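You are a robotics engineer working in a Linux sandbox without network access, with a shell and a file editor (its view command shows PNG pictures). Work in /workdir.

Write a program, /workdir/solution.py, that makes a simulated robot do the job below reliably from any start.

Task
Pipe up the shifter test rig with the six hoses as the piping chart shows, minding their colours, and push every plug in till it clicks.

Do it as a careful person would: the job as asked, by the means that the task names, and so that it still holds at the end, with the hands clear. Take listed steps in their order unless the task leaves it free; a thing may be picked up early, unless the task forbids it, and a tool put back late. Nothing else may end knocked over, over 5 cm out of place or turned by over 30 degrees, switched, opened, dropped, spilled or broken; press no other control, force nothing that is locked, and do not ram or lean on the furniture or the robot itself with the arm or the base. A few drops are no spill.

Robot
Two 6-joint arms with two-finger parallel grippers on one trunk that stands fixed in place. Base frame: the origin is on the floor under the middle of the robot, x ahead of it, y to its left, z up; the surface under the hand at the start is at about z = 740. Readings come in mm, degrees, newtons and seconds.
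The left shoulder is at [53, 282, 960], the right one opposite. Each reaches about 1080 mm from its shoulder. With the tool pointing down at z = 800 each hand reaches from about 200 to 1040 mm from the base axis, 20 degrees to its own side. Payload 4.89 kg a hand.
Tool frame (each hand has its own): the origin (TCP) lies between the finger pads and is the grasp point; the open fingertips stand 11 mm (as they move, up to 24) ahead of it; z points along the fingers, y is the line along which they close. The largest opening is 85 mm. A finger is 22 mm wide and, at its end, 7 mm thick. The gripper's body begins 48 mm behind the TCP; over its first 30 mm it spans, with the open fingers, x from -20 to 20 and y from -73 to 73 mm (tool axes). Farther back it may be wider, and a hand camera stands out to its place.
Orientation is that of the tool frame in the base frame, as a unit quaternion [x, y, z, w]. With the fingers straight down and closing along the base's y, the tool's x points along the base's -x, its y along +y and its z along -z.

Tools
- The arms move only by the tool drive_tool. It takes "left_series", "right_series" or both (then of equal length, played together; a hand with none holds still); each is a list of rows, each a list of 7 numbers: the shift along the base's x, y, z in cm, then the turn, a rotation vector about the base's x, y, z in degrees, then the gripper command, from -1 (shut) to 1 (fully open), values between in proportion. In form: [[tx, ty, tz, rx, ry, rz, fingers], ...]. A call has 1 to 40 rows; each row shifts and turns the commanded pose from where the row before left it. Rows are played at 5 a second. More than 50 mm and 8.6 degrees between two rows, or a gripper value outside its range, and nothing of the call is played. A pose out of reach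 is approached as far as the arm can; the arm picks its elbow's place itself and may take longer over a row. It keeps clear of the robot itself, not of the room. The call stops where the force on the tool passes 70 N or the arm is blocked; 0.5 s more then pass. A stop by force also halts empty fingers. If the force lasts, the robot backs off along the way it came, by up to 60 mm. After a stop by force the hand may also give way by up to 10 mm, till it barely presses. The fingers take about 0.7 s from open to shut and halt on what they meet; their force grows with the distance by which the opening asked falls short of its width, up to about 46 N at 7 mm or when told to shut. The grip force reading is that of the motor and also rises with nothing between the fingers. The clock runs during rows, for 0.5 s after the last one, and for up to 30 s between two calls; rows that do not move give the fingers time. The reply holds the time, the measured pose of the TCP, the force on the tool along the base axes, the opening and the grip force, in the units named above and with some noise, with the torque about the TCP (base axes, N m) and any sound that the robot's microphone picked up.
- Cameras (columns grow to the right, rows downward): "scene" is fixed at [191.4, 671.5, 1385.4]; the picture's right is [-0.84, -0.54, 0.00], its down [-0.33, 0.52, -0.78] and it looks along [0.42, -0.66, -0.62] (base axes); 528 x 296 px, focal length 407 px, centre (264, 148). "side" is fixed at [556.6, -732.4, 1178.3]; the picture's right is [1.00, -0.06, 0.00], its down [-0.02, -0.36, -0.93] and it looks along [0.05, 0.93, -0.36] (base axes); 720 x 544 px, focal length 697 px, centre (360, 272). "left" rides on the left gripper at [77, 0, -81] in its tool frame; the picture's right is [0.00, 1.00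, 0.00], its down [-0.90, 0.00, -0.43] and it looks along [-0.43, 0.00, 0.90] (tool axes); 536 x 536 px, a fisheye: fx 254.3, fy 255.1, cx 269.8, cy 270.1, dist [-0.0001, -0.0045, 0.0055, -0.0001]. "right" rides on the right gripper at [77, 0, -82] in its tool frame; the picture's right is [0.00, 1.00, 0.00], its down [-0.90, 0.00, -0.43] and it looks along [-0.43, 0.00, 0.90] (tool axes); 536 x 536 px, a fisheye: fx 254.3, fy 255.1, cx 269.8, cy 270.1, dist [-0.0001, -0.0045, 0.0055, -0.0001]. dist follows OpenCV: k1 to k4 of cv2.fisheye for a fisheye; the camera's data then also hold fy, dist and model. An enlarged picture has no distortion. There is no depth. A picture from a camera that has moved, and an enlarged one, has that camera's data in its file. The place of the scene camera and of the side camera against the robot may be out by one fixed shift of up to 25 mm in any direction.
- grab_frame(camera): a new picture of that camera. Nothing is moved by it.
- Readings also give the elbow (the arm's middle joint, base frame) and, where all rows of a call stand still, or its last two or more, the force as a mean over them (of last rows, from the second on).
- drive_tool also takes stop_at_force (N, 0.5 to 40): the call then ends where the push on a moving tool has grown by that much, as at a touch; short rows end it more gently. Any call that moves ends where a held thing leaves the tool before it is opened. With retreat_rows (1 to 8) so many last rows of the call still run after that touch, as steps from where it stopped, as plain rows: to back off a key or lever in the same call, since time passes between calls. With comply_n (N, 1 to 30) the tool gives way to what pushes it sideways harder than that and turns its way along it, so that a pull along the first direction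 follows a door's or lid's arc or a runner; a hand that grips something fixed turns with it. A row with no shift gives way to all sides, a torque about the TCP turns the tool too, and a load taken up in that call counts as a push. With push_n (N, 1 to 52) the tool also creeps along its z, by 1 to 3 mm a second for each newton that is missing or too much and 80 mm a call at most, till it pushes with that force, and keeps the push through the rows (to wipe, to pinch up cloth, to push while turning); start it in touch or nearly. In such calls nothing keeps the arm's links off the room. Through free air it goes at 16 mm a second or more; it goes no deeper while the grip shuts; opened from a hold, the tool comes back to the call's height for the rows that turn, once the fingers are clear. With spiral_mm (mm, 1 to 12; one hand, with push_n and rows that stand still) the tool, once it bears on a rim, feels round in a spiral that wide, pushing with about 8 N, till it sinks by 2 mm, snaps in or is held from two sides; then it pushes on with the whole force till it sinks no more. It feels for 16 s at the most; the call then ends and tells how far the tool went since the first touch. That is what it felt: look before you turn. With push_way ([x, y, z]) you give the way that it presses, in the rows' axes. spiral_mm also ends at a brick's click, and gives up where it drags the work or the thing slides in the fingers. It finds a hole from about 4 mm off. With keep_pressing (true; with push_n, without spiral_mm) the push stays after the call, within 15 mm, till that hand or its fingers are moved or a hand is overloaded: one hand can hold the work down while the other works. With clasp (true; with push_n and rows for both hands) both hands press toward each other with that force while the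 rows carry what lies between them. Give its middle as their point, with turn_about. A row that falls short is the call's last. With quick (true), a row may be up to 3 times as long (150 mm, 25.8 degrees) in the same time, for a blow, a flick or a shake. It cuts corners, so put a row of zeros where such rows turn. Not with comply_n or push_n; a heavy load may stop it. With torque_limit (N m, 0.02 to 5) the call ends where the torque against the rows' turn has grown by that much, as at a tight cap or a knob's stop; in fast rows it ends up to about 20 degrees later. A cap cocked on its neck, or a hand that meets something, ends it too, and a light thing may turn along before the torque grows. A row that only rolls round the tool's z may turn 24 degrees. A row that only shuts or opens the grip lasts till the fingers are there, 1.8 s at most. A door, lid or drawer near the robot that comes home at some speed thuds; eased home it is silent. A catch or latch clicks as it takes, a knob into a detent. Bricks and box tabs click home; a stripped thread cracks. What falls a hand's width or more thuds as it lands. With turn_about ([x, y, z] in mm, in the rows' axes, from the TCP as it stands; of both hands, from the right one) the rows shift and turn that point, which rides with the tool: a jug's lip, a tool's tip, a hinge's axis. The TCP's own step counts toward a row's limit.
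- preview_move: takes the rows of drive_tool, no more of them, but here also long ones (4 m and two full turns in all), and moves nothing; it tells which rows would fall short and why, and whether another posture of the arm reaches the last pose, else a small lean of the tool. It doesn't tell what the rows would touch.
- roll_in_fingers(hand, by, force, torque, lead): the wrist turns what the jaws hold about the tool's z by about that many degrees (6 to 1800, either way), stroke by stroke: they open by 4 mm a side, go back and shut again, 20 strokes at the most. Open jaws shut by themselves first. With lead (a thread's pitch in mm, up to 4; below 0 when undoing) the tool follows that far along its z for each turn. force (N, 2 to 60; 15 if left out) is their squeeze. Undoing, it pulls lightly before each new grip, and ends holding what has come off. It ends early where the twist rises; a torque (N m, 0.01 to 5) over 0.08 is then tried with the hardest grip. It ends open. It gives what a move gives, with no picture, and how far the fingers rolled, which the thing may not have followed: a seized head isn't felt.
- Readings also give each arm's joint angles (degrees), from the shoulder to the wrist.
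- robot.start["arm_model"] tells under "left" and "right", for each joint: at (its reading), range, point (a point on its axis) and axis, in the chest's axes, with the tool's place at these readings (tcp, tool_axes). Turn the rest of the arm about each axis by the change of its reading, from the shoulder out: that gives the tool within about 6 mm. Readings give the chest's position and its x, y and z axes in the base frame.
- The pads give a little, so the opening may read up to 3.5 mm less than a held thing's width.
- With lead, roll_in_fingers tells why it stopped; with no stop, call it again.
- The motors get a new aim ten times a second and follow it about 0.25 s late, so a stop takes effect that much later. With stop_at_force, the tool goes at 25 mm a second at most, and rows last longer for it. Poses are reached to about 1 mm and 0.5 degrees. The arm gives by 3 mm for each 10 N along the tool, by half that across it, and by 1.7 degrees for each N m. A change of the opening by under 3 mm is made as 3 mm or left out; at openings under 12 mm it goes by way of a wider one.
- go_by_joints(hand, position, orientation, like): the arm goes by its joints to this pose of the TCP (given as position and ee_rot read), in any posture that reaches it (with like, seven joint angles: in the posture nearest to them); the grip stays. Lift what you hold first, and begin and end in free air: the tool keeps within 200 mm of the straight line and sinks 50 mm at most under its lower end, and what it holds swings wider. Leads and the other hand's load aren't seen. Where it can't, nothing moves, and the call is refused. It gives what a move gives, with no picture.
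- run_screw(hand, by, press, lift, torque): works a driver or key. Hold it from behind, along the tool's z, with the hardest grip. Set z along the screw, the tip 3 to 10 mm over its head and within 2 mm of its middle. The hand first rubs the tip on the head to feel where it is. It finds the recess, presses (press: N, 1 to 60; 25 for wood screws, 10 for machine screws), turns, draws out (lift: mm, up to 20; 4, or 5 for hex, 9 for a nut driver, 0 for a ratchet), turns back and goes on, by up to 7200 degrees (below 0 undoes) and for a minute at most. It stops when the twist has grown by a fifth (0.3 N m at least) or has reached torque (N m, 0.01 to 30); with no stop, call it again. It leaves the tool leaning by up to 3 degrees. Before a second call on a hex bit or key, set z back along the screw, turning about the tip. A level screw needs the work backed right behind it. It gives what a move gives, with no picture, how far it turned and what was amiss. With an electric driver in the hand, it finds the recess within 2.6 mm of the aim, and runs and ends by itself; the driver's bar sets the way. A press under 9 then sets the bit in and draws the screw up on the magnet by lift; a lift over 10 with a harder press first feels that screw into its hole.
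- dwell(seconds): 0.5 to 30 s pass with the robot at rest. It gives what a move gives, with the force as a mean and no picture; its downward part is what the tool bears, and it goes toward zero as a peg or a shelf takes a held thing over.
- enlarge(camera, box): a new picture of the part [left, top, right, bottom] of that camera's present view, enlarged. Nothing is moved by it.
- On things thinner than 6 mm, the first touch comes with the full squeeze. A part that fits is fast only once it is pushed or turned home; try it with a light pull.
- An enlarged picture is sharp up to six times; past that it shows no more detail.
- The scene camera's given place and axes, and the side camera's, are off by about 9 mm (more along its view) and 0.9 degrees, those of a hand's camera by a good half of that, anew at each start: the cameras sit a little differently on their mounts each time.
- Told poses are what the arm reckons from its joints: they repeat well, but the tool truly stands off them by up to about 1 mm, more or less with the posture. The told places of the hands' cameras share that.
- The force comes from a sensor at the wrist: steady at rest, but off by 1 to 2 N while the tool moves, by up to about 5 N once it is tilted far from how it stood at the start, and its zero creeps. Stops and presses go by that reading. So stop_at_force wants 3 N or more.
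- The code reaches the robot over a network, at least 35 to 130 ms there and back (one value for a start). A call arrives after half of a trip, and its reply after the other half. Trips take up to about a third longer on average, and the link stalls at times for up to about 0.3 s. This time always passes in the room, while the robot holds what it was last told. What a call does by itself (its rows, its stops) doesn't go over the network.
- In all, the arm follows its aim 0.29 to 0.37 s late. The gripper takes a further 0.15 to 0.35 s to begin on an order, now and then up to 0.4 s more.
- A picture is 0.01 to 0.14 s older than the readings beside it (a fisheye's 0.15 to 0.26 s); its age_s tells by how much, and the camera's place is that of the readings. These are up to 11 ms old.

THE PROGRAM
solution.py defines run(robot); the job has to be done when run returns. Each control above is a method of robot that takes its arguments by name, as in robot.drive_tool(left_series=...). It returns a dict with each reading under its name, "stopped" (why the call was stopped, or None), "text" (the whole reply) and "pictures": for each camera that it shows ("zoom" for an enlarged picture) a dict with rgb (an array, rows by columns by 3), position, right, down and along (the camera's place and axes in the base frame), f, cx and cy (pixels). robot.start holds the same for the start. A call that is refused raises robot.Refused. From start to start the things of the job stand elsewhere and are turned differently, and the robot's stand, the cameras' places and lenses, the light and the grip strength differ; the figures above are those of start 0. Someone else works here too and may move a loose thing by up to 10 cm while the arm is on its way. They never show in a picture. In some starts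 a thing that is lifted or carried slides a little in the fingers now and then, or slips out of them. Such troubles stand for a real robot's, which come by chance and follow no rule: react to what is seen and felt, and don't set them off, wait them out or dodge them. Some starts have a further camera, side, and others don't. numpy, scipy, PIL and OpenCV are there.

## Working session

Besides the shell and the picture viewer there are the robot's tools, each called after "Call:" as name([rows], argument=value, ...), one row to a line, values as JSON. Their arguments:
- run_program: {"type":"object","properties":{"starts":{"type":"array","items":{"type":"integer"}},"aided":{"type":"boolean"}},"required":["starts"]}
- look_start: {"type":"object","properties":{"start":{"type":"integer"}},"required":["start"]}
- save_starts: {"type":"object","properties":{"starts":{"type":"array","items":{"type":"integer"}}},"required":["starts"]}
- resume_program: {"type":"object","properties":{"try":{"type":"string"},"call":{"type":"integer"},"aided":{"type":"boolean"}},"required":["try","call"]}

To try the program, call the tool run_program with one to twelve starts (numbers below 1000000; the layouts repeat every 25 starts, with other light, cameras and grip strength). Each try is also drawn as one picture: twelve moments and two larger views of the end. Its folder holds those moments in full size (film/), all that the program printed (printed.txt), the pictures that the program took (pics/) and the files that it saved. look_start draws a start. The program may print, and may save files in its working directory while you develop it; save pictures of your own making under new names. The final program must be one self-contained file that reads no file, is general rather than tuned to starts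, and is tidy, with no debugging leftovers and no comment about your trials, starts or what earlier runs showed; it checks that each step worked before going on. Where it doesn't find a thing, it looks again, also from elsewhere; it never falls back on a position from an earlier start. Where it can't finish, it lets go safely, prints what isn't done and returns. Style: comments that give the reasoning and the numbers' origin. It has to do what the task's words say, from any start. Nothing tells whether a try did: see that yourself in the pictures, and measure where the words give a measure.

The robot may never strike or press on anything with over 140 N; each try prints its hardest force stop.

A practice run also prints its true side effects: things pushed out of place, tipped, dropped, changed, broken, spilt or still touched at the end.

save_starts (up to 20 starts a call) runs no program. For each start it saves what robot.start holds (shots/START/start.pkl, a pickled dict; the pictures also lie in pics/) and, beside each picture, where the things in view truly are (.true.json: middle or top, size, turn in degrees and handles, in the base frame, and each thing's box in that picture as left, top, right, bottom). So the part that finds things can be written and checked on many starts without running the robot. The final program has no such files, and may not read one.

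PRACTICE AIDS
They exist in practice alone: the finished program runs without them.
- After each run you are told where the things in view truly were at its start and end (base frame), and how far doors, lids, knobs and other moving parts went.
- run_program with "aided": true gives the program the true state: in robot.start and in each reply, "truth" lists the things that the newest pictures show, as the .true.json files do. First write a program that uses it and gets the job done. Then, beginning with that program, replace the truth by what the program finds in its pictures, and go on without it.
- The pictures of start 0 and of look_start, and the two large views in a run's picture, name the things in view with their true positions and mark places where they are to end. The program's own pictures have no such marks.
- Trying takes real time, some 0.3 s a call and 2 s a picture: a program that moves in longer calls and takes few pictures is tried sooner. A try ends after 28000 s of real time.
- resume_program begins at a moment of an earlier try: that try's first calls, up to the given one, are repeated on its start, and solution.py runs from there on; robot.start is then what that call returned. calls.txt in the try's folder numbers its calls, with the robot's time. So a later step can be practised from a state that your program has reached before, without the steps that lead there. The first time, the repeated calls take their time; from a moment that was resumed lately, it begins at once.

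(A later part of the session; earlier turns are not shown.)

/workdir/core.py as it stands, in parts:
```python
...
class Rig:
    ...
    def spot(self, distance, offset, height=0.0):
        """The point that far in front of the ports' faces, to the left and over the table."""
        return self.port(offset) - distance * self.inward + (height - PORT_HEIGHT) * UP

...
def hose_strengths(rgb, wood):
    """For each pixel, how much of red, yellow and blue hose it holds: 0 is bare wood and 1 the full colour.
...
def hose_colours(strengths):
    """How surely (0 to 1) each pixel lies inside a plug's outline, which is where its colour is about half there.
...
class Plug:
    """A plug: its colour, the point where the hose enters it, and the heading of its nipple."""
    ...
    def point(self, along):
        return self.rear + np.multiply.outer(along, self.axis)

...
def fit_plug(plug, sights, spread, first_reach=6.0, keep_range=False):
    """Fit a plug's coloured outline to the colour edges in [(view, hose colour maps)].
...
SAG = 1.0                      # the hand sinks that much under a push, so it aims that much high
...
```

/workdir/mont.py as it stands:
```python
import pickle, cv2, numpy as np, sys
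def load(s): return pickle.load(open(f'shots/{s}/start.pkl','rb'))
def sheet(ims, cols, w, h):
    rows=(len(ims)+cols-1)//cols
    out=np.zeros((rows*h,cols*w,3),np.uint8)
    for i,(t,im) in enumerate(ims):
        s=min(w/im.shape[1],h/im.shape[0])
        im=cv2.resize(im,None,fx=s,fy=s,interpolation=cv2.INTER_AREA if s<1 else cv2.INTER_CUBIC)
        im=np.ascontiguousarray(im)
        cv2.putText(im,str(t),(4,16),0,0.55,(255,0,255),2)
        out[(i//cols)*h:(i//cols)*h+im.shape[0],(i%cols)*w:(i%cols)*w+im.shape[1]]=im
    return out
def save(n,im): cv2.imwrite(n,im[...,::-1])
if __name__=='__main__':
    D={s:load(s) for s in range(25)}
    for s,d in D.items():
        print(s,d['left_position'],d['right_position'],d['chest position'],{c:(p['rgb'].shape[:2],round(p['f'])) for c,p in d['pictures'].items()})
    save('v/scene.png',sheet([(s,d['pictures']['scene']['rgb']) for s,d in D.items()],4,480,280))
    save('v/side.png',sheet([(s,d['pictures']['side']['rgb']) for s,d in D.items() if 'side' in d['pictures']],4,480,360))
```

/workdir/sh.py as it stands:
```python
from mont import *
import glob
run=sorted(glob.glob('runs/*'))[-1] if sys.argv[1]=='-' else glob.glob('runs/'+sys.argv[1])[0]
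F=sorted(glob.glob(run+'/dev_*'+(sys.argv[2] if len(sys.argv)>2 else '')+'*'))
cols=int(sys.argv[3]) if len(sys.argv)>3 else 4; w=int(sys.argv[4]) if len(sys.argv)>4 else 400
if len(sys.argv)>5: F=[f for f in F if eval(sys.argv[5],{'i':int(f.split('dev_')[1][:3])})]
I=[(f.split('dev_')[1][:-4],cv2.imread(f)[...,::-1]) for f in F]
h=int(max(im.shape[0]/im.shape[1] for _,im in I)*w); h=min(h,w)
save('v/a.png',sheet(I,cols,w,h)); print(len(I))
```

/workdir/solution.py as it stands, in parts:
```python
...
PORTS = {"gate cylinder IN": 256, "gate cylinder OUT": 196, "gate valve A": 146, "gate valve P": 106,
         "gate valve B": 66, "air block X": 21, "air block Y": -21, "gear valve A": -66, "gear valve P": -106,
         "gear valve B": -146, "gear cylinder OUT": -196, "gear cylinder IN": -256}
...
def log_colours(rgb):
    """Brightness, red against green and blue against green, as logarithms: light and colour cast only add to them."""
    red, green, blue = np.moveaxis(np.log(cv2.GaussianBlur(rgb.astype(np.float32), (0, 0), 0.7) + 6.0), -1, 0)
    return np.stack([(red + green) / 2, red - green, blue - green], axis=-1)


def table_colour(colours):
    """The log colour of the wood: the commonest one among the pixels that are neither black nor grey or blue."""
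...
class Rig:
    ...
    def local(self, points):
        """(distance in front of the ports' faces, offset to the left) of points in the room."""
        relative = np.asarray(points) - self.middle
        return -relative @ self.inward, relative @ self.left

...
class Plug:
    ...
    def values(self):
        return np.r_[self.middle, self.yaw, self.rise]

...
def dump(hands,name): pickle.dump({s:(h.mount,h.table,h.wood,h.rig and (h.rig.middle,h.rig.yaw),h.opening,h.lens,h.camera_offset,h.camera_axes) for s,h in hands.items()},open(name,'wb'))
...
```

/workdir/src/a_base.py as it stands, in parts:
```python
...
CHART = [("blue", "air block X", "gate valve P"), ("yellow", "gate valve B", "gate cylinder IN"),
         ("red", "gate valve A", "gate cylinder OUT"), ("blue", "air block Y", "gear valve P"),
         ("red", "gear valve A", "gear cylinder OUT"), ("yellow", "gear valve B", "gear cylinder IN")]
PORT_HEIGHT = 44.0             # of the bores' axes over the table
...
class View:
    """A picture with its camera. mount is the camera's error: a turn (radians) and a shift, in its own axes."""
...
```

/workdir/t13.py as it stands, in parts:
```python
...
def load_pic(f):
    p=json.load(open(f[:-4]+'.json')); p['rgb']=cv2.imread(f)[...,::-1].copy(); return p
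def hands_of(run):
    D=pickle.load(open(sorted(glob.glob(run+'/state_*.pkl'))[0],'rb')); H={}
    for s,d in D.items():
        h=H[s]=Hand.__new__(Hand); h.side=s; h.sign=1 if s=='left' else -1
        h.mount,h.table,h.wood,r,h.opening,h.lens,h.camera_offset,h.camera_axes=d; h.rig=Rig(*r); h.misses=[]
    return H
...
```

```bash
cd /workdir && python3 sh.py 021_start27 hand 5 320 'i<=45 or 75<=i<=88'; grep "in hand" runs/021_start27/log.txt | cut -c1-120; grep calib runs/021_start27/log.txt
```

```text
12
 367   in hand [-2.6  0.2 -2.2 -2.1 -1.7] tip [-2.6 -0.9 -3.2] 0.5
 442   in hand [-4.7  1.1 -3.7  0.6  0.2] tip [-4.7  1.4 -3.6] 0.4
 506   in hand [0.3 1.  0.2 0.3 1. ] tip [0.3 1.2 0.8] 0.3
 543   in hand [-0.1  1.5 -0.1  0.5 -1.8] tip [-0.2  1.7 -1.1] 0.4
 580   in hand [-0.1  0.9 -0.1  0.5 -1.7] tip [-0.1  1.2 -1. ] 0.4
 646   in hand [ 0.2  1.1  0.1  0.5 -1.8] tip [ 0.2  1.4 -0.9] 0.3
 684   in hand [-2.6  1.2 -2.2  0.7  0.4] tip [-2.7  1.6 -2. ] 0.4
 719   in hand [-0.6  1.  -0.5  0.4 -2. ] tip [-0.7  1.2 -1.6] 0.4
 801   in hand [-3.   0.9 -2.5  0.9 -0.7] tip [-3.   1.4 -2.9] 0.4
 875   in hand [-1.7  0.5 -1.3  0.1 -1.4] tip [-1.7  0.6 -2.1] 0.4
 943   in hand [-0.1  0.4 -0.1 -1.9 -0.4] tip [-0.1 -0.7 -0.3] 0.4
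 981   in hand [-0.7  0.1 -0.5 -3.4 -0.9] tip [-0.8 -1.8 -1.1] 0.4
1113   in hand [-0.9 -0.6 -0.7  0.1  0.9] tip [-0.9 -0.6 -0.2] 0.4
1176   in hand [-1.9  0.2 -1.2  1.   0. ] tip [-1.9  0.7 -1.2] 0.4
1251   in hand [-1.5  1.4 -1.5  0.9  1.7] tip [-1.5  1.9 -0.6] 0.4
1359   in hand [ 0.1  1.3  0.1  0.6 -1.1] tip [ 0.1  1.6 -0.5] 0.4
1463   in hand [ 0.   1.5  0.   0.2 -2. ] tip [ 0.   1.6 -1.1] 0.4
1524   in hand [ 0.2 -0.5  0.2  0.4 -1.1] tip [ 0.2 -0.3 -0.5] 1.0
1576   in hand [-3.3 -0.3 -2.9  0.9  2.3] tip [-3.4  0.1 -1.7] 0.8
1924   in hand [-1.8 -0.4 -1.3  0.3 -3.4] tip [-1.8 -0.2 -3.2] 0.9
2082   in hand [-0.1 -0.6 -0.1  0.1 -0.5] tip [-0.1 -0.5 -0.4] 1.0
2204   in hand [-1.  -0.5 -1.   0.3  1.6] tip [-1.  -0.4 -0.1] 0.7
2340   in hand [-0.3  1.4 -0.3  1.6  0.6] tip [-0.3  2.4 -0. ] 0.4
2406   in hand [-1.6  1.7 -2.3  1.   0.2] tip [-1.7  2.3 -2.1] 0.4
2439   in hand [-1.2  1.8 -2.7 -0.6  4.9] tip [-1.3  1.4  0.1] 0.6
  30 calibrated left 740.0 [784.4  48.4 784. ] 0.0 [-3.2 -0.3  9.5] 0.0 [6, 7, 5, 4, 5]
  65 calibrated right 739.7 [783.6  46.3 783.7] 0.0 [-1.8 -5.8  0.5] 0.1 [7, 6, 6, 4, 5]
```

View /workdir/v/a.png

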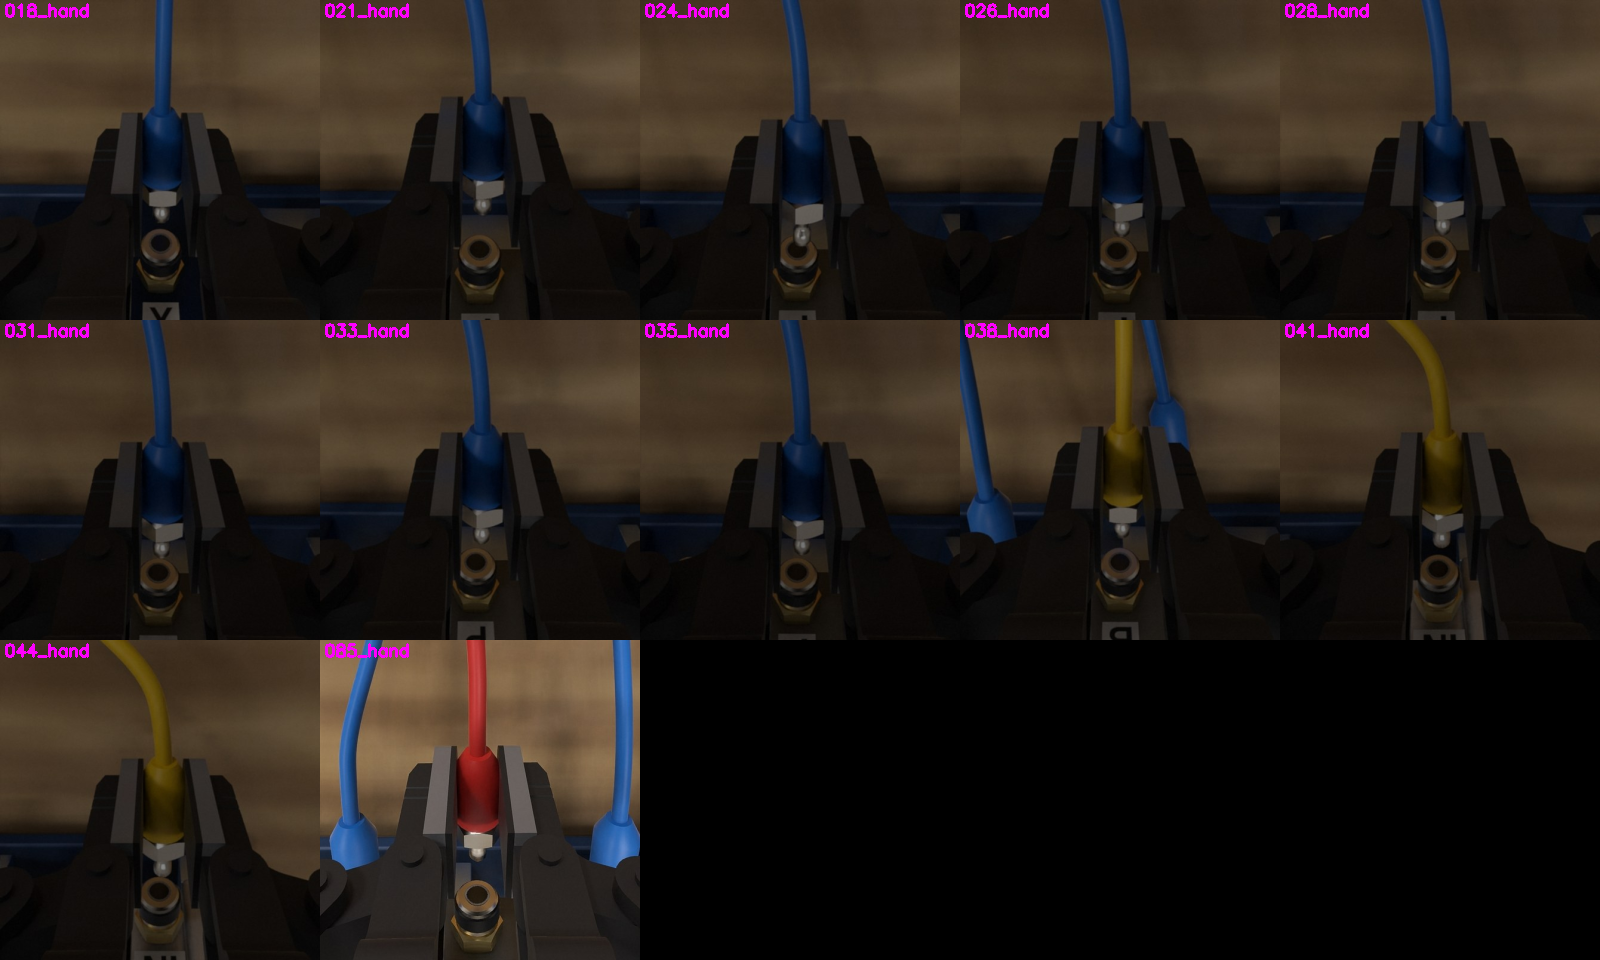

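```bash
cd /workdir && cat t13.py | head -30; cat xlib.py | head -40; ls runs/021_start27/pics | head -12; ls runs/021_start27/*.pkl | head -3; nproc
```

```text
# overlap / neat test on the maps of earlier runs
import sys,glob,json,pickle,numpy as np,cv2
from solution import *
class R: pass
def load_pic(f):
    p=json.load(open(f[:-4]+'.json')); p['rgb']=cv2.imread(f)[...,::-1].copy(); return p
def hands_of(run):
    D=pickle.load(open(sorted(glob.glob(run+'/state_*.pkl'))[0],'rb')); H={}
    for s,d in D.items():
        h=H[s]=Hand.__new__(Hand); h.side=s; h.sign=1 if s=='left' else -1
        h.mount,h.table,h.wood,r,h.opening,h.lens,h.camera_offset,h.camera_axes=d; h.rig=Rig(*r); h.misses=[]
    return H
def make_map(h,f,seated={}):
    v=View(load_pic(f),h.mount); rig=h.rig; distance,offset=rig.local(v.position); height=v.position[2]-h.table
    corners=[rig.spot(max(distance+a*height,-25),offset+b*height) for a in (-0.66,0.8) for b in (-0.85,0.85)]
    M=TableMap(v,h,np.min(corners,axis=0).round(),np.max(corners,axis=0).round()); M.read_hoses(seated); return M
if __name__=='__main__':
  for run in sorted(glob.glob('runs/016*')):
    H=hands_of(run); out=[]
    for f in sorted(glob.glob(run+'/pics/*_left.png')+glob.glob(run+'/pics/*_right.png'))[2:19]:
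        M=make_map(H['left' if 'left' in f else 'right'],f); s=''
        for h in M.hoses:
            if not h.second: continue
            pts=lambda x: np.concatenate([x.path]+[p.point(np.arange(0,46,5.)) for p in x.plugs])
            g=min([np.linalg.norm(pts(h)[:,None]-pts(o),axis=-1).min() for o in M.hoses if o.colour!=h.colour],default=99)
            o=h.overlaps(); s+=h.colour[0] if (o and g<8) else '.' if (not o and g>4) else '[%s%d%s]'%(h.colour[0],g,'+' if o else '-')
        out.append(s)
    print(run,' '.join(out))
import numpy as np, pickle, time
from scipy.spatial.transform import Rotation as Rot
DOWN=np.array([[-1,0,0],[0,1,0],[0,0,-1.]])
def ori(yaw=0,pitch=0):
    return (Rot.from_euler('z',yaw,degrees=True)*Rot.from_euler('y',pitch,degrees=True)).as_matrix()@DOWN
class X:
    def __init__(s,robot):
        s.robot=robot; s.r=robot.start; s.log=[]; s.g={'left':1,'right':1}
    def show(s,h,tag):
        r=s.r
        print(tag,r['clock'],h,r[h+'_position'],np.round((Rot.from_quat(r[h+'_ee_rot'])*Rot.from_matrix(DOWN).inv()).as_rotvec(degrees=True),1),'F',r[h+'_contact_force'],'T',r[h+'_torque'],'gap',r[h+'_finger_gap'],r[h+'_grasp_force'],r['stopped'],
          {k:v for k,v in r.items() if not k.startswith(('left_','right_','chest')) and k not in('text','clock','stopped','pictures','truth','arm_model')})
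    def rows(s,h,rows,**k):
        s.r=s.robot.drive_tool(**{h+'_series':[[float(x) for x in a] for a in rows]},**k)
        s.show(h,'rows %s'%k)
        return s.r
    def move(s,h,p,R,gap=None,step=40,still=1,**k):
        if gap is not None: s.g[h]=gap/42.5-1
        g=s.g[h]; r=s.r
        p0=np.array(r[h+'_position']);R0=Rot.from_quat(r[h+'_ee_rot'])
        d=np.array(p)-p0; rv=(Rot.from_matrix(R)*R0.inv()).as_rotvec(degrees=True)
        n=int(max(1,np.ceil(np.linalg.norm(d)/step),np.ceil(np.linalg.norm(rv)/8)))
        return s.rows(h,[[*(d/n/10),*(rv/n),g]]*n+[[0,0,0,0,0,0,g]]*still,**k)
    def grip(s,h,gap):
        s.g[h]=gap/42.5-1
        return s.rows(h,[[0,0,0,0,0,0,s.g[h]]]*2)
    def snap(s,h,box=None):
        r=s.robot.grab_frame(camera=h) if box is None else s.robot.enlarge(camera=h,box=box)
        p=list(r['pictures'].values())[0]; p['state']={k:v for k,v in s.r.items() if k!='pictures'}; p['truth']=r.get('truth')
        s.log.append(p); pickle.dump(s.log,open('log.pkl','wb'))
        return p
000_left.json
000_left.png
000_right.json
000_right.png
000_scene.json
000_scene.png
000_side.json
000_side.png
014_zoom.json
014_zoom.png
017_zoom.json
017_zoom.png
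runs/021_start27/state_1212.pkl
runs/021_start27/state_1480.pkl
runs/021_start27/state_1593.pkl
2
```

```bash
cd /workdir && cat > t16.py <<'P'
# collect in-hand and seat pictures
import glob,json,pickle,numpy as np,cv2
from t13 import *
D=[]
for run in sorted(glob.glob('runs/01[69]*')+glob.glob('runs/02[0-9]*')):
    H=hands_of(run); n={'left':0,'right':0}
    for f in sorted(glob.glob(run+'/pics/*_zoom.json')):
        j=json.load(open(f)); p=np.array(j['position']); h=H['left']; d,o=h.rig.local(p); z=p[2]-h.table
        if 135<z<158 and 108<d<135 and abs(j['along'][1])<0.3 and j['along'][0]>0.2:
            port=min(PORTS.values(),key=lambda q:abs(q-o)); s='left' if port>0 else 'right'
            if abs(port-o)<6: D.append((run,s,port,f[:-5]+'.png')); n[s]+=1
    print(run[5:],n,[int(np.exp(H[s].wood[0])) for s in H],end='; ')
pickle.dump(D,open('v/inhand.pkl','wb')); print(len(D))
P
python3 t16.py; python3 - <<'P'
import pickle,glob,numpy as np,sys
sys.path.insert(0,'/workdir')
from solution import *
b=[]
for f in glob.glob('/workdir/shots/*/start.pkl'):
    s=pickle.load(open(f,'rb'))
    for c in('left','right'): b.append(int(np.exp(table_colour(log_colours(s['pictures'][c]['rgb']))[0])))
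print(sorted(b))
P
```

```text
016_start10 {'left': 6, 'right': 6} [173, 187]; 016_start18 {'left': 6, 'right': 6} [183, 177]; 016_start5 {'left': 6, 'right': 6} [192, 167]; 016_start7 {'left': 6, 'right': 6} [196, 180]; 016_start8 {'left': 6, 'right': 6} [191, 149]; 016_start9 {'left': 6, 'right': 6} [181, 176]; 019_start12 {'left': 6, 'right': 6} [149, 140]; 019_start15 {'left': 6, 'right': 6} [168, 142]; 019_start19 {'left': 6, 'right': 6} [194, 189]; 019_start22 {'left': 7, 'right': 6} [164, 160]; 019_start30 {'left': 6, 'right': 6} [139, 143]; 019_start32 {'left': 6, 'right': 6} [149, 159]; 019_start33 {'left': 6, 'right': 6} [147, 125]; 019_start35 {'left': 6, 'right': 6} [163, 149]; 020_start11 {'left': 5, 'right': 6} [141, 171]; 020_start17 {'left': 5, 'right': 6} [143, 169]; 020_start2 {'left': 6, 'right': 6} [193, 179]; 020_start20 {'left': 5, 'right': 6} [147, 145]; 020_start21 {'left': 6, 'right': 4} [173, 154]; 020_start24 {'left': 5, 'right': 6} [165, 174]; 020_start4 {'left': 5, 'right': 6} [169, 197]; 020_start6 {'left': 6, 'right': 6} [140, 148]; 021_start26 {'left': 5, 'right': 7} [184, 167]; 021_start27 {'left': 15, 'right': 5} [86, 153]; 021_start28 {'left': 6, 'right': 6} [174, 153]; 021_start29 {'left': 6, 'right': 4} [156, 157]; 021_start38 {'left': 6, 'right': 6} [179, 182]; 021_start41 {'left': 6, 'right': 6} [167, 167]; 021_start46 {'left': 6, 'right': 6} [142, 172]; 021_start49 {'left': 5, 'right': 6} [153, 187]; 359
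[126, 139, 140, 140, 141, 141, 142, 143, 145, 147, 148, 149, 149, 151, 151, 152, 154, 160, 160, 160, 162, 164, 165, 165, 167, 168, 169, 169, 171, 173, 173, 173, 174, 176, 177, 179, 180, 180, 181, 183, 184, 185, 187, 189, 191, 192, 193, 194, 196, 197]
```

Call:
save_starts(starts=[100,101,102,103,104,105,106,107,108,109,110,111,112,113,114,115,116,117,118,119])

```text
shots/100: start.pkl, pics/000_scene.true.json, pics/000_right.true.json, pics/000_left.true.json, pics/000_side.true.json
shots/101: start.pkl, pics/000_scene.true.json, pics/000_right.true.json, pics/000_left.true.json, pics/000_side.true.json
shots/102: start.pkl, pics/000_scene.true.json, pics/000_right.true.json, pics/000_left.true.json, pics/000_side.true.json
shots/103: start.pkl, pics/000_scene.true.json, pics/000_right.true.json, pics/000_left.true.json, pics/000_side.true.json
shots/104: start.pkl, pics/000_scene.true.json, pics/000_right.true.json, pics/000_left.true.json, pics/000_side.true.json
shots/105: start.pkl, pics/000_scene.true.json, pics/000_right.true.json, pics/000_left.true.json, pics/000_side.true.json
shots/106: start.pkl, pics/000_scene.true.json, pics/000_right.true.json, pics/000_left.true.json, pics/000_side.true.json
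shots/107: start.pkl, pics/000_scene.true.json, pics/000_right.true.json, pics/000_left.true.json, pics/000_side.true.json
shots/108: start.pkl, pics/000_scene.true.json, pics/000_right.true.json, pics/000_left.true.json, pics/000_side.true.json
shots/109: start.pkl, pics/000_scene.true.json, pics/000_right.true.json, pics/000_left.true.json, pics/000_side.true.json
shots/110: start.pkl, pics/000_scene.true.json, pics/000_right.true.json, pics/000_left.true.json, pics/000_side.true.json
shots/111: start.pkl, pics/000_scene.true.json, pics/000_right.true.json, pics/000_left.true.json, pics/000_side.true.json
shots/112: start.pkl, pics/000_scene.true.json, pics/000_right.true.json, pics/000_left.true.json, pics/000_side.true.json
shots/113: start.pkl, pics/000_scene.true.json, pics/000_right.true.json, pics/000_left.true.json, pics/000_side.true.json
shots/114: start.pkl, pics/000_scene.true.json, pics/000_right.true.json, pics/000_left.true.json, pics/000_side.true.json
shots/115: start.pkl, pics/000_scene.true.json, pics/000_right.true.json, pics/000_left.true.json, pics/000_side.true.json
shots/116: start.pkl, pics/000_scene.true.json, pics/000_right.true.json, pics/000_left.true.json, pics/000_side.true.json
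shots/117: start.pkl, pics/000_scene.true.json, pics/000_right.true.json, pics/000_left.true.json, pics/000_side.true.json
shots/118: start.pkl, pics/000_scene.true.json, pics/000_right.true.json, pics/000_left.true.json, pics/000_side.true.json
shots/119: start.pkl, pics/000_scene.true.json, pics/000_right.true.json, pics/000_left.true.json, pics/000_side.true.json
```

```bash
cd /workdir && cat camstat.py; df -h . | tail -1
```

```text
from mont import *
from geo import *
from scipy.spatial.transform import Rotation as Rot
ims=[]
for s in range(25):
    d=load(s); o=[]
    for h in('left','right'):
        p=d['pictures'][h]; R=Rot.from_quat(d[h+'_ee_rot']).as_matrix()
        c=R.T@(p['position']-d[h+'_position']); A=axes(p)@R
        o.append(f"{np.round(c,1)} {np.round(A[2],3)} {np.round(A[0,[0,2]],3)} f{p['f']} {p['cx']} {p['cy']}")
    if s<8: print(s,*o)
    if s<16: ims.append((s,d['pictures']['left' if s%2 else 'right']['rgb'][150:470,60:480]))
save('v/a.png',sheet(ims,4,420,320))
/dev/vda        252G  4.5G   77G   6% /
```

Call:
save_starts(starts=[120,121,122,123,124,125,126,127,128,129,130,131,132,133,134,135,136,137,138,139])

```text
shots/120: start.pkl, pics/000_scene.true.json, pics/000_right.true.json, pics/000_left.true.json, pics/000_side.true.json
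shots/121: start.pkl, pics/000_scene.true.json, pics/000_right.true.json, pics/000_left.true.json, pics/000_side.true.json
shots/122: start.pkl, pics/000_scene.true.json, pics/000_right.true.json, pics/000_left.true.json, pics/000_side.true.json
shots/123: start.pkl, pics/000_scene.true.json, pics/000_right.true.json, pics/000_left.true.json, pics/000_side.true.json
shots/124: start.pkl, pics/000_scene.true.json, pics/000_right.true.json, pics/000_left.true.json, pics/000_side.true.json
shots/125: start.pkl, pics/000_scene.true.json, pics/000_right.true.json, pics/000_left.true.json, pics/000_side.true.json
shots/126: start.pkl, pics/000_scene.true.json, pics/000_right.true.json, pics/000_left.true.json, pics/000_side.true.json
shots/127: start.pkl, pics/000_scene.true.json, pics/000_right.true.json, pics/000_left.true.json, pics/000_side.true.json
shots/128: start.pkl, pics/000_scene.true.json, pics/000_right.true.json, pics/000_left.true.json, pics/000_side.true.json
shots/129: start.pkl, pics/000_scene.true.json, pics/000_right.true.json, pics/000_left.true.json, pics/000_side.true.json
shots/130: start.pkl, pics/000_scene.true.json, pics/000_right.true.json, pics/000_left.true.json, pics/000_side.true.json
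shots/131: start.pkl, pics/000_scene.true.json, pics/000_right.true.json, pics/000_left.true.json, pics/000_side.true.json
shots/132: start.pkl, pics/000_scene.true.json, pics/000_right.true.json, pics/000_left.true.json, pics/000_side.true.json
shots/133: start.pkl, pics/000_scene.true.json, pics/000_right.true.json, pics/000_left.true.json, pics/000_side.true.json
shots/134: start.pkl, pics/000_scene.true.json, pics/000_right.true.json, pics/000_left.true.json, pics/000_side.true.json
shots/135: start.pkl, pics/000_scene.true.json, pics/000_right.true.json, pics/000_left.true.json, pics/000_side.true.json
shots/136: start.pkl, pics/000_scene.true.json, pics/000_right.true.json, pics/000_left.true.json, pics/000_side.true.json
shots/137: start.pkl, pics/000_scene.true.json, pics/000_right.true.json, pics/000_left.true.json, pics/000_side.true.json
shots/138: start.pkl, pics/000_scene.true.json, pics/000_right.true.json, pics/000_left.true.json, pics/000_side.true.json
shots/139: start.pkl, pics/000_scene.true.json, pics/000_right.true.json, pics/000_left.true.json, pics/000_side.true.json
```

Call:
save_starts(starts=[140,141,142,143,144,145,146,147,148,149,150,151,152,153,154,155,156,157,158,159])

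```text
shots/140: start.pkl, pics/000_scene.true.json, pics/000_right.true.json, pics/000_left.true.json, pics/000_side.true.json
shots/141: start.pkl, pics/000_scene.true.json, pics/000_right.true.json, pics/000_left.true.json, pics/000_side.true.json
shots/142: start.pkl, pics/000_scene.true.json, pics/000_right.true.json, pics/000_left.true.json, pics/000_side.true.json
shots/143: start.pkl, pics/000_scene.true.json, pics/000_right.true.json, pics/000_left.true.json, pics/000_side.true.json
shots/144: start.pkl, pics/000_scene.true.json, pics/000_right.true.json, pics/000_left.true.json, pics/000_side.true.json
shots/145: start.pkl, pics/000_scene.true.json, pics/000_right.true.json, pics/000_left.true.json, pics/000_side.true.json
shots/146: start.pkl, pics/000_scene.true.json, pics/000_right.true.json, pics/000_left.true.json, pics/000_side.true.json
shots/147: start.pkl, pics/000_scene.true.json, pics/000_right.true.json, pics/000_left.true.json, pics/000_side.true.json
shots/148: start.pkl, pics/000_scene.true.json, pics/000_right.true.json, pics/000_left.true.json, pics/000_side.true.json
shots/149: start.pkl, pics/000_scene.true.json, pics/000_right.true.json, pics/000_left.true.json, pics/000_side.true.json
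shots/150: start.pkl, pics/000_scene.true.json, pics/000_right.true.json, pics/000_left.true.json, pics/000_side.true.json
shots/151: start.pkl, pics/000_scene.true.json, pics/000_right.true.json, pics/000_left.true.json, pics/000_side.true.json
shots/152: start.pkl, pics/000_scene.true.json, pics/000_right.true.json, pics/000_left.true.json, pics/000_side.true.json
shots/153: start.pkl, pics/000_scene.true.json, pics/000_right.true.json, pics/000_left.true.json, pics/000_side.true.json
shots/154: start.pkl, pics/000_scene.true.json, pics/000_right.true.json, pics/000_left.true.json, pics/000_side.true.json
shots/155: start.pkl, pics/000_scene.true.json, pics/000_right.true.json, pics/000_left.true.json, pics/000_side.true.json
shots/156: start.pkl, pics/000_scene.true.json, pics/000_right.true.json, pics/000_left.true.json, pics/000_side.true.json
shots/157: start.pkl, pics/000_scene.true.json, pics/000_right.true.json, pics/000_left.true.json, pics/000_side.true.json
shots/158: start.pkl, pics/000_scene.true.json, pics/000_right.true.json, pics/000_left.true.json, pics/000_side.true.json
shots/159: start.pkl, pics/000_scene.true.json, pics/000_right.true.json, pics/000_left.true.json, pics/000_side.true.json
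```

Call:
save_starts(starts=[160,161,162,163,164,165,166,167,168,169,170,171,172,173,174,175,176,177,178,27])

```text
shots/160: start.pkl, pics/000_scene.true.json, pics/000_right.true.json, pics/000_left.true.json, pics/000_side.true.json
shots/161: start.pkl, pics/000_scene.true.json, pics/000_right.true.json, pics/000_left.true.json, pics/000_side.true.json
shots/162: start.pkl, pics/000_scene.true.json, pics/000_right.true.json, pics/000_left.true.json, pics/000_side.true.json
shots/163: start.pkl, pics/000_scene.true.json, pics/000_right.true.json, pics/000_left.true.json, pics/000_side.true.json
shots/164: start.pkl, pics/000_scene.true.json, pics/000_right.true.json, pics/000_left.true.json, pics/000_side.true.json
shots/165: start.pkl, pics/000_scene.true.json, pics/000_right.true.json, pics/000_left.true.json, pics/000_side.true.json
shots/166: start.pkl, pics/000_scene.true.json, pics/000_right.true.json, pics/000_left.true.json, pics/000_side.true.json
shots/167: start.pkl, pics/000_scene.true.json, pics/000_right.true.json, pics/000_left.true.json, pics/000_side.true.json
shots/168: start.pkl, pics/000_scene.true.json, pics/000_right.true.json, pics/000_left.true.json, pics/000_side.true.json
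shots/169: start.pkl, pics/000_scene.true.json, pics/000_right.true.json, pics/000_left.true.json, pics/000_side.true.json
shots/170: start.pkl, pics/000_scene.true.json, pics/000_right.true.json, pics/000_left.true.json, pics/000_side.true.json
shots/171: start.pkl, pics/000_scene.true.json, pics/000_right.true.json, pics/000_left.true.json, pics/000_side.true.json
shots/172: start.pkl, pics/000_scene.true.json, pics/000_right.true.json, pics/000_left.true.json, pics/000_side.true.json
shots/173: start.pkl, pics/000_scene.true.json, pics/000_right.true.json, pics/000_left.true.json, pics/000_side.true.json
shots/174: start.pkl, pics/000_scene.true.json, pics/000_right.true.json, pics/000_left.true.json, pics/000_side.true.json
shots/175: start.pkl, pics/000_scene.true.json, pics/000_right.true.json, pics/000_left.true.json, pics/000_side.true.json
shots/176: start.pkl, pics/000_scene.true.json, pics/000_right.true.json, pics/000_left.true.json, pics/000_side.true.json
shots/177: start.pkl, pics/000_scene.true.json, pics/000_right.true.json, pics/000_left.true.json, pics/000_side.true.json
shots/178: start.pkl, pics/000_scene.true.json, pics/000_right.true.json, pics/000_left.true.json, pics/000_side.true.json
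shots/27: start.pkl, pics/000_scene.true.json, pics/000_right.true.json, pics/000_left.true.json, pics/000_side.true.json
```

```bash
cd /workdir && cat > t17.py <<'P'
import pickle,glob,numpy as np
from solution import *
R=[]
for f in glob.glob('shots/*/start.pkl'):
    s=pickle.load(open(f,'rb')); n=int(f.split('/')[1])
    for c in('left','right'):
        im=s['pictures'][c]['rgb']; w=table_colour(log_colours(im)); g=im.astype(np.float32).mean(-1)
        lap=cv2.filter2D(g,-1,np.array([[1,-2,1],[-2,4,-2],[1,-2,1]],np.float32))[100:436,100:436]
        noise=np.median(abs(lap))/0.6745/6
        gr=np.hypot(cv2.Sobel(g,-1,1,0),cv2.Sobel(g,-1,0,1))[60:476,60:476]/8
        g2=cv2.GaussianBlur(g,(0,0),2); gr2=np.hypot(cv2.Sobel(g2,-1,1,0),cv2.Sobel(g2,-1,0,1))[60:476,60:476]/8
        R.append((n,c=='left',np.exp(w[0]),w[1],w[2],noise,np.percentile(gr,99.7)/np.percentile(gr2,99.7),(im.max(-1)>=254).mean()))
R=np.array(R); np.set_printoptions(precision=2,suppress=True,linewidth=200)
for k,name in zip(range(2,8),['bright','rg','bg','noise','sharp','clip']):
    o=np.argsort(R[:,k]); f=lambda i:'%d%s:%.2f'%(R[i,0],'L' if R[i,1] else 'R',R[i,k])
    print(name,*map(f,o[:7]),'| med %.2f |'%np.median(R[:,k]),*map(f,o[-6:]))
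print(len(R))
P
python3 t17.py
```

```text
bright 27L:86.76 129R:120.75 13L:126.43 129L:129.76 174L:130.35 135R:131.25 166R:135.17 | med 165.68 | 125L:200.07 147R:206.62 122L:206.70 139R:208.27 177R:208.49 163R:213.92
rg 23L:0.01 174L:0.09 140L:0.09 176R:0.11 146R:0.12 141L:0.13 116L:0.14 | med 0.20 | 11R:0.27 113R:0.27 168L:0.27 106R:0.28 139R:0.28 10L:0.29
bg 10L:-0.47 138L:-0.44 10R:-0.43 138R:-0.42 139R:-0.42 107R:-0.42 116R:-0.41 | med -0.35 | 129R:-0.27 4L:-0.27 129L:-0.27 4R:-0.26 154R:-0.26 140L:-0.25
noise 133L:0.33 134L:0.33 23L:0.33 175R:0.33 157L:0.33 130R:0.33 146L:0.33 | med 0.66 | 150L:1.15 149L:1.15 112R:1.15 123L:1.15 10R:1.15 161L:1.24
sharp 5R:1.74 114R:1.79 161R:1.80 8L:1.80 150R:1.81 153R:1.82 21L:1.84 | med 2.31 | 9R:2.80 123R:2.81 132R:2.82 125L:2.82 159L:2.83 15L:2.85
clip 3R:0.00 174L:0.00 23L:0.00 175L:0.00 8R:0.00 160R:0.00 152R:0.00 | med 0.00 | 133L:0.07 122L:0.07 147R:0.07 4R:0.08 163R:0.09 139R:0.11
210
```

```bash
cd /workdir && python3 - <<'P'
from mont import *
import pickle
ims=[]
for n,c in [(27,'left'),(27,'right'),(27,'scene'),(23,'left'),(129,'right'),(174,'left'),(139,'right'),(163,'right'),(140,'left'),(114,'right')]:
    ims.append(('%d%s'%(n,c),pickle.load(open('shots/%d/start.pkl'%n,'rb'))['pictures'][c]['rgb']))
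save('v/a.png',sheet(ims,5,330,330))
P
```

```text
(no output)
```

View /workdir/v/a.png

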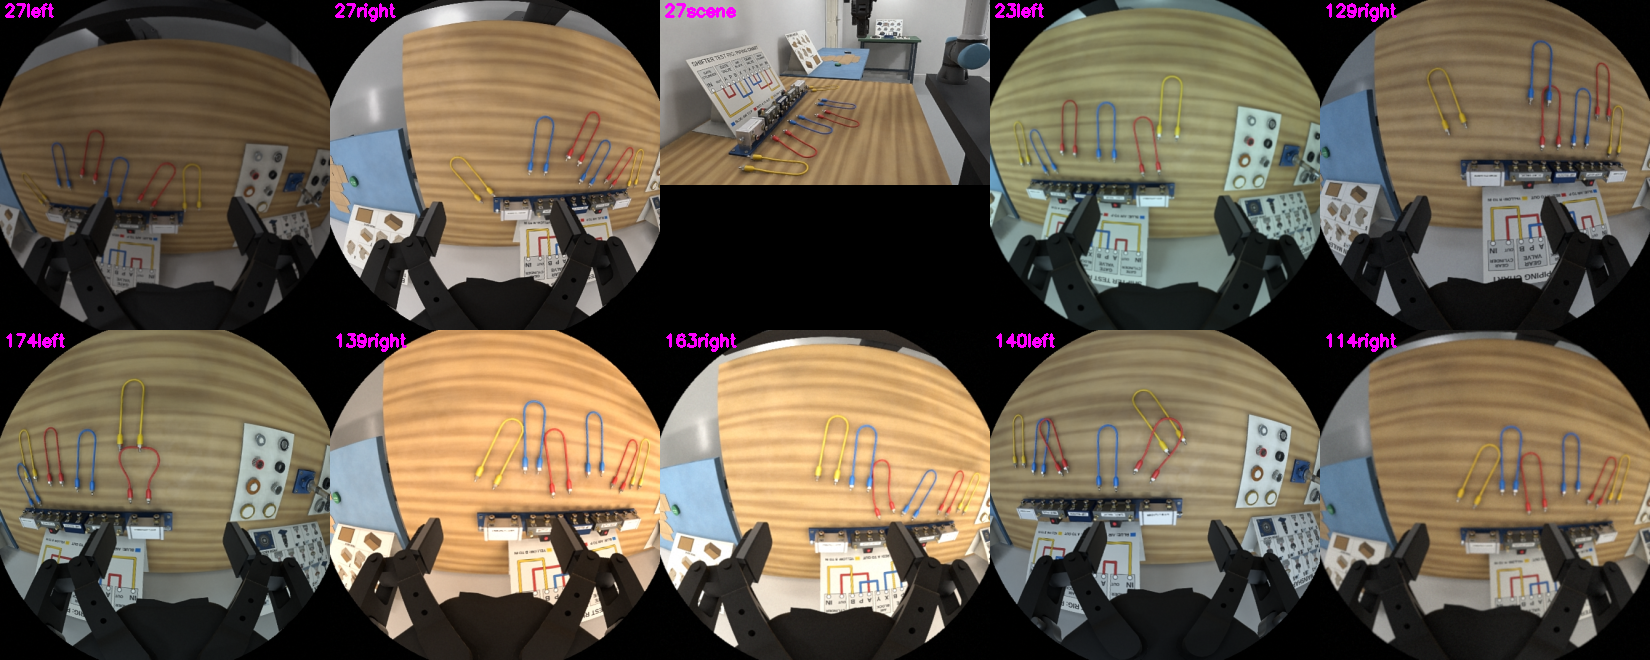

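```bash
cd /workdir && cat > t18.py <<'P'
import pickle,sys,numpy as np
from t13 import *
D=pickle.load(open('v/inhand.pkl','rb')); HH={}
D=[d for d in D if d[0][5:8] in('016','019') or d[0].endswith('021_start27')]
for target in (0,170,220,300):
    res={}
    for run,s,port,f in D:
        H=HH.setdefault(run,None) or hands_of(run); HH[run]=H; h=H[s]; p=load_pic(f)
        g=target/np.exp(h.wood[0]) if target else 1.0
        wood=table_colour(log_colours(load_pic(run+'/pics/000_%s.png'%s)['rgb']*np.float32(g)))
        p['rgb']=p['rgb']*np.float32(g); v=View(p,h.mount); rig=h.rig
        col={PORTS[n]:c for c,*ns in CHART for n in ns}[port]
        e=Plug(col,rig.spot(11+45,port,PORT_HEIGHT+SAG),rig.yaw)
        seen,share=fit_plug(e,[(v,hose_colours(hose_strengths(v.rgb,wood)))],np.array([4,1,4,1.0,1.5]),keep_range=True)
        res.setdefault((run[5:],s),[]).append((share,*(seen.point(45.)-e.point(45.))))
    A=np.concatenate([v for k,v in res.items() if '021' not in k[0]])
    print(target,'share pct',np.percentile(A[:,0],[0,2,10,50]).round(2),'tip mean',A[:,1:].mean(0).round(2),'sd',A[:,1:].std(0).round(2),'max',abs(A[:,1:]).max(0).round(1),'| 27L',np.median(res['021_start27','left'],0).round(2),np.min(res['021_start27','left'],0)[0].round(2))
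P
python3 t18.py
```

```text
0 share pct [0.53 0.55 0.65 0.88] tip mean [ 0.18 -0.18 -0.01] sd [0.49 1.08 0.67] max [1.8 3.1 1.8] | 27L [ 0.37 -0.32  1.03 -1.27] 0.29
170 share pct [0.47 0.52 0.65 0.88] tip mean [ 0.18 -0.18  0.02] sd [0.49 1.08 0.67] max [1.8 3.1 1.9] | 27L [ 0.59 -0.25  1.63 -0.52] 0.32
220 share pct [0.54 0.63 0.76 0.93] tip mean [ 0.18 -0.16  0.11] sd [0.49 1.11 0.66] max [1.8 3.2 2. ] | 27L [ 0.74 -0.3   2.05 -0.44] 0.4
300 share pct [0.65 0.67 0.81 0.93] tip mean [ 0.19 -0.15  0.17] sd [0.49 1.14 0.67] max [1.8 3.4 2. ] | 27L [ 0.82 -0.3   2.02 -0.27] 0.46
```

```bash
cd /workdir && grep "pic.*map" runs/021_start29/log.txt | awk '$1>=760 && $1<=1230 {printf "%s:%s ",$1,$3}'; grep "pic.*map" runs/021_start29/log.txt | awk '$1>=70 && $1<=180 {printf "%s:%s ",$1,$3}'; awk '$1>=1140 && $1<=1226' runs/021_start29/log.txt | grep "pinch\|below\|lowered" | cut -c1-120
```

```text
768:36 772:37 810:38 814:39 859:40 863:41 907:42 937:43 941:44 985:45 989:46 1034:47 1038:48 1083:49 1112:50 1143:51 1150:52 1156:53 1172:54 1178:55 1184:56 1201:57 1208:58 1213:59 1230:60 75:2 82:3 112:4 118:5 124:6 169:7 176:8 1156   pinch blue at 31 wanted [np.int64(31), np.int64(43)] of 75 cost 0.0 yaw 12.8
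1162   below -7.0 0.76
1167   lowered [ 299.1 -263.7  767.8] aim-err [0. 0. 0.] F [-0.2 -1.5  0.9] gap 16.5 stopped in row 6 (right hand): the 
1184   pinch blue at 33 wanted [np.int64(33), np.int64(45)] of 78 cost 0.0 yaw 46.5
1191   below 0.0 0.73
1196   lowered [ 263.7 -219.3  768.8] aim-err [0. 0. 0.] F [ 0.9 -0.9  1.7] gap 15.6 stopped in row 6 (right hand): the 
1213   pinch blue at 32 wanted [np.int64(32), np.int64(44)] of 77 cost 0.0 yaw 35.1
1220   below 0.5 0.74
1225   lowered [ 263.8 -219.6  768.8] aim-err [0. 0. 0.] F [ 0.5 -1.   1.4] gap 16.5 stopped in row 6 (right hand): the 
```

```bash
cd /workdir && python3 sh.py 021_start29 map 5 330 'i in (3,6,7,36,37,39,41,42,44,46,48,49,50,53,56)'
```

```text
15
```

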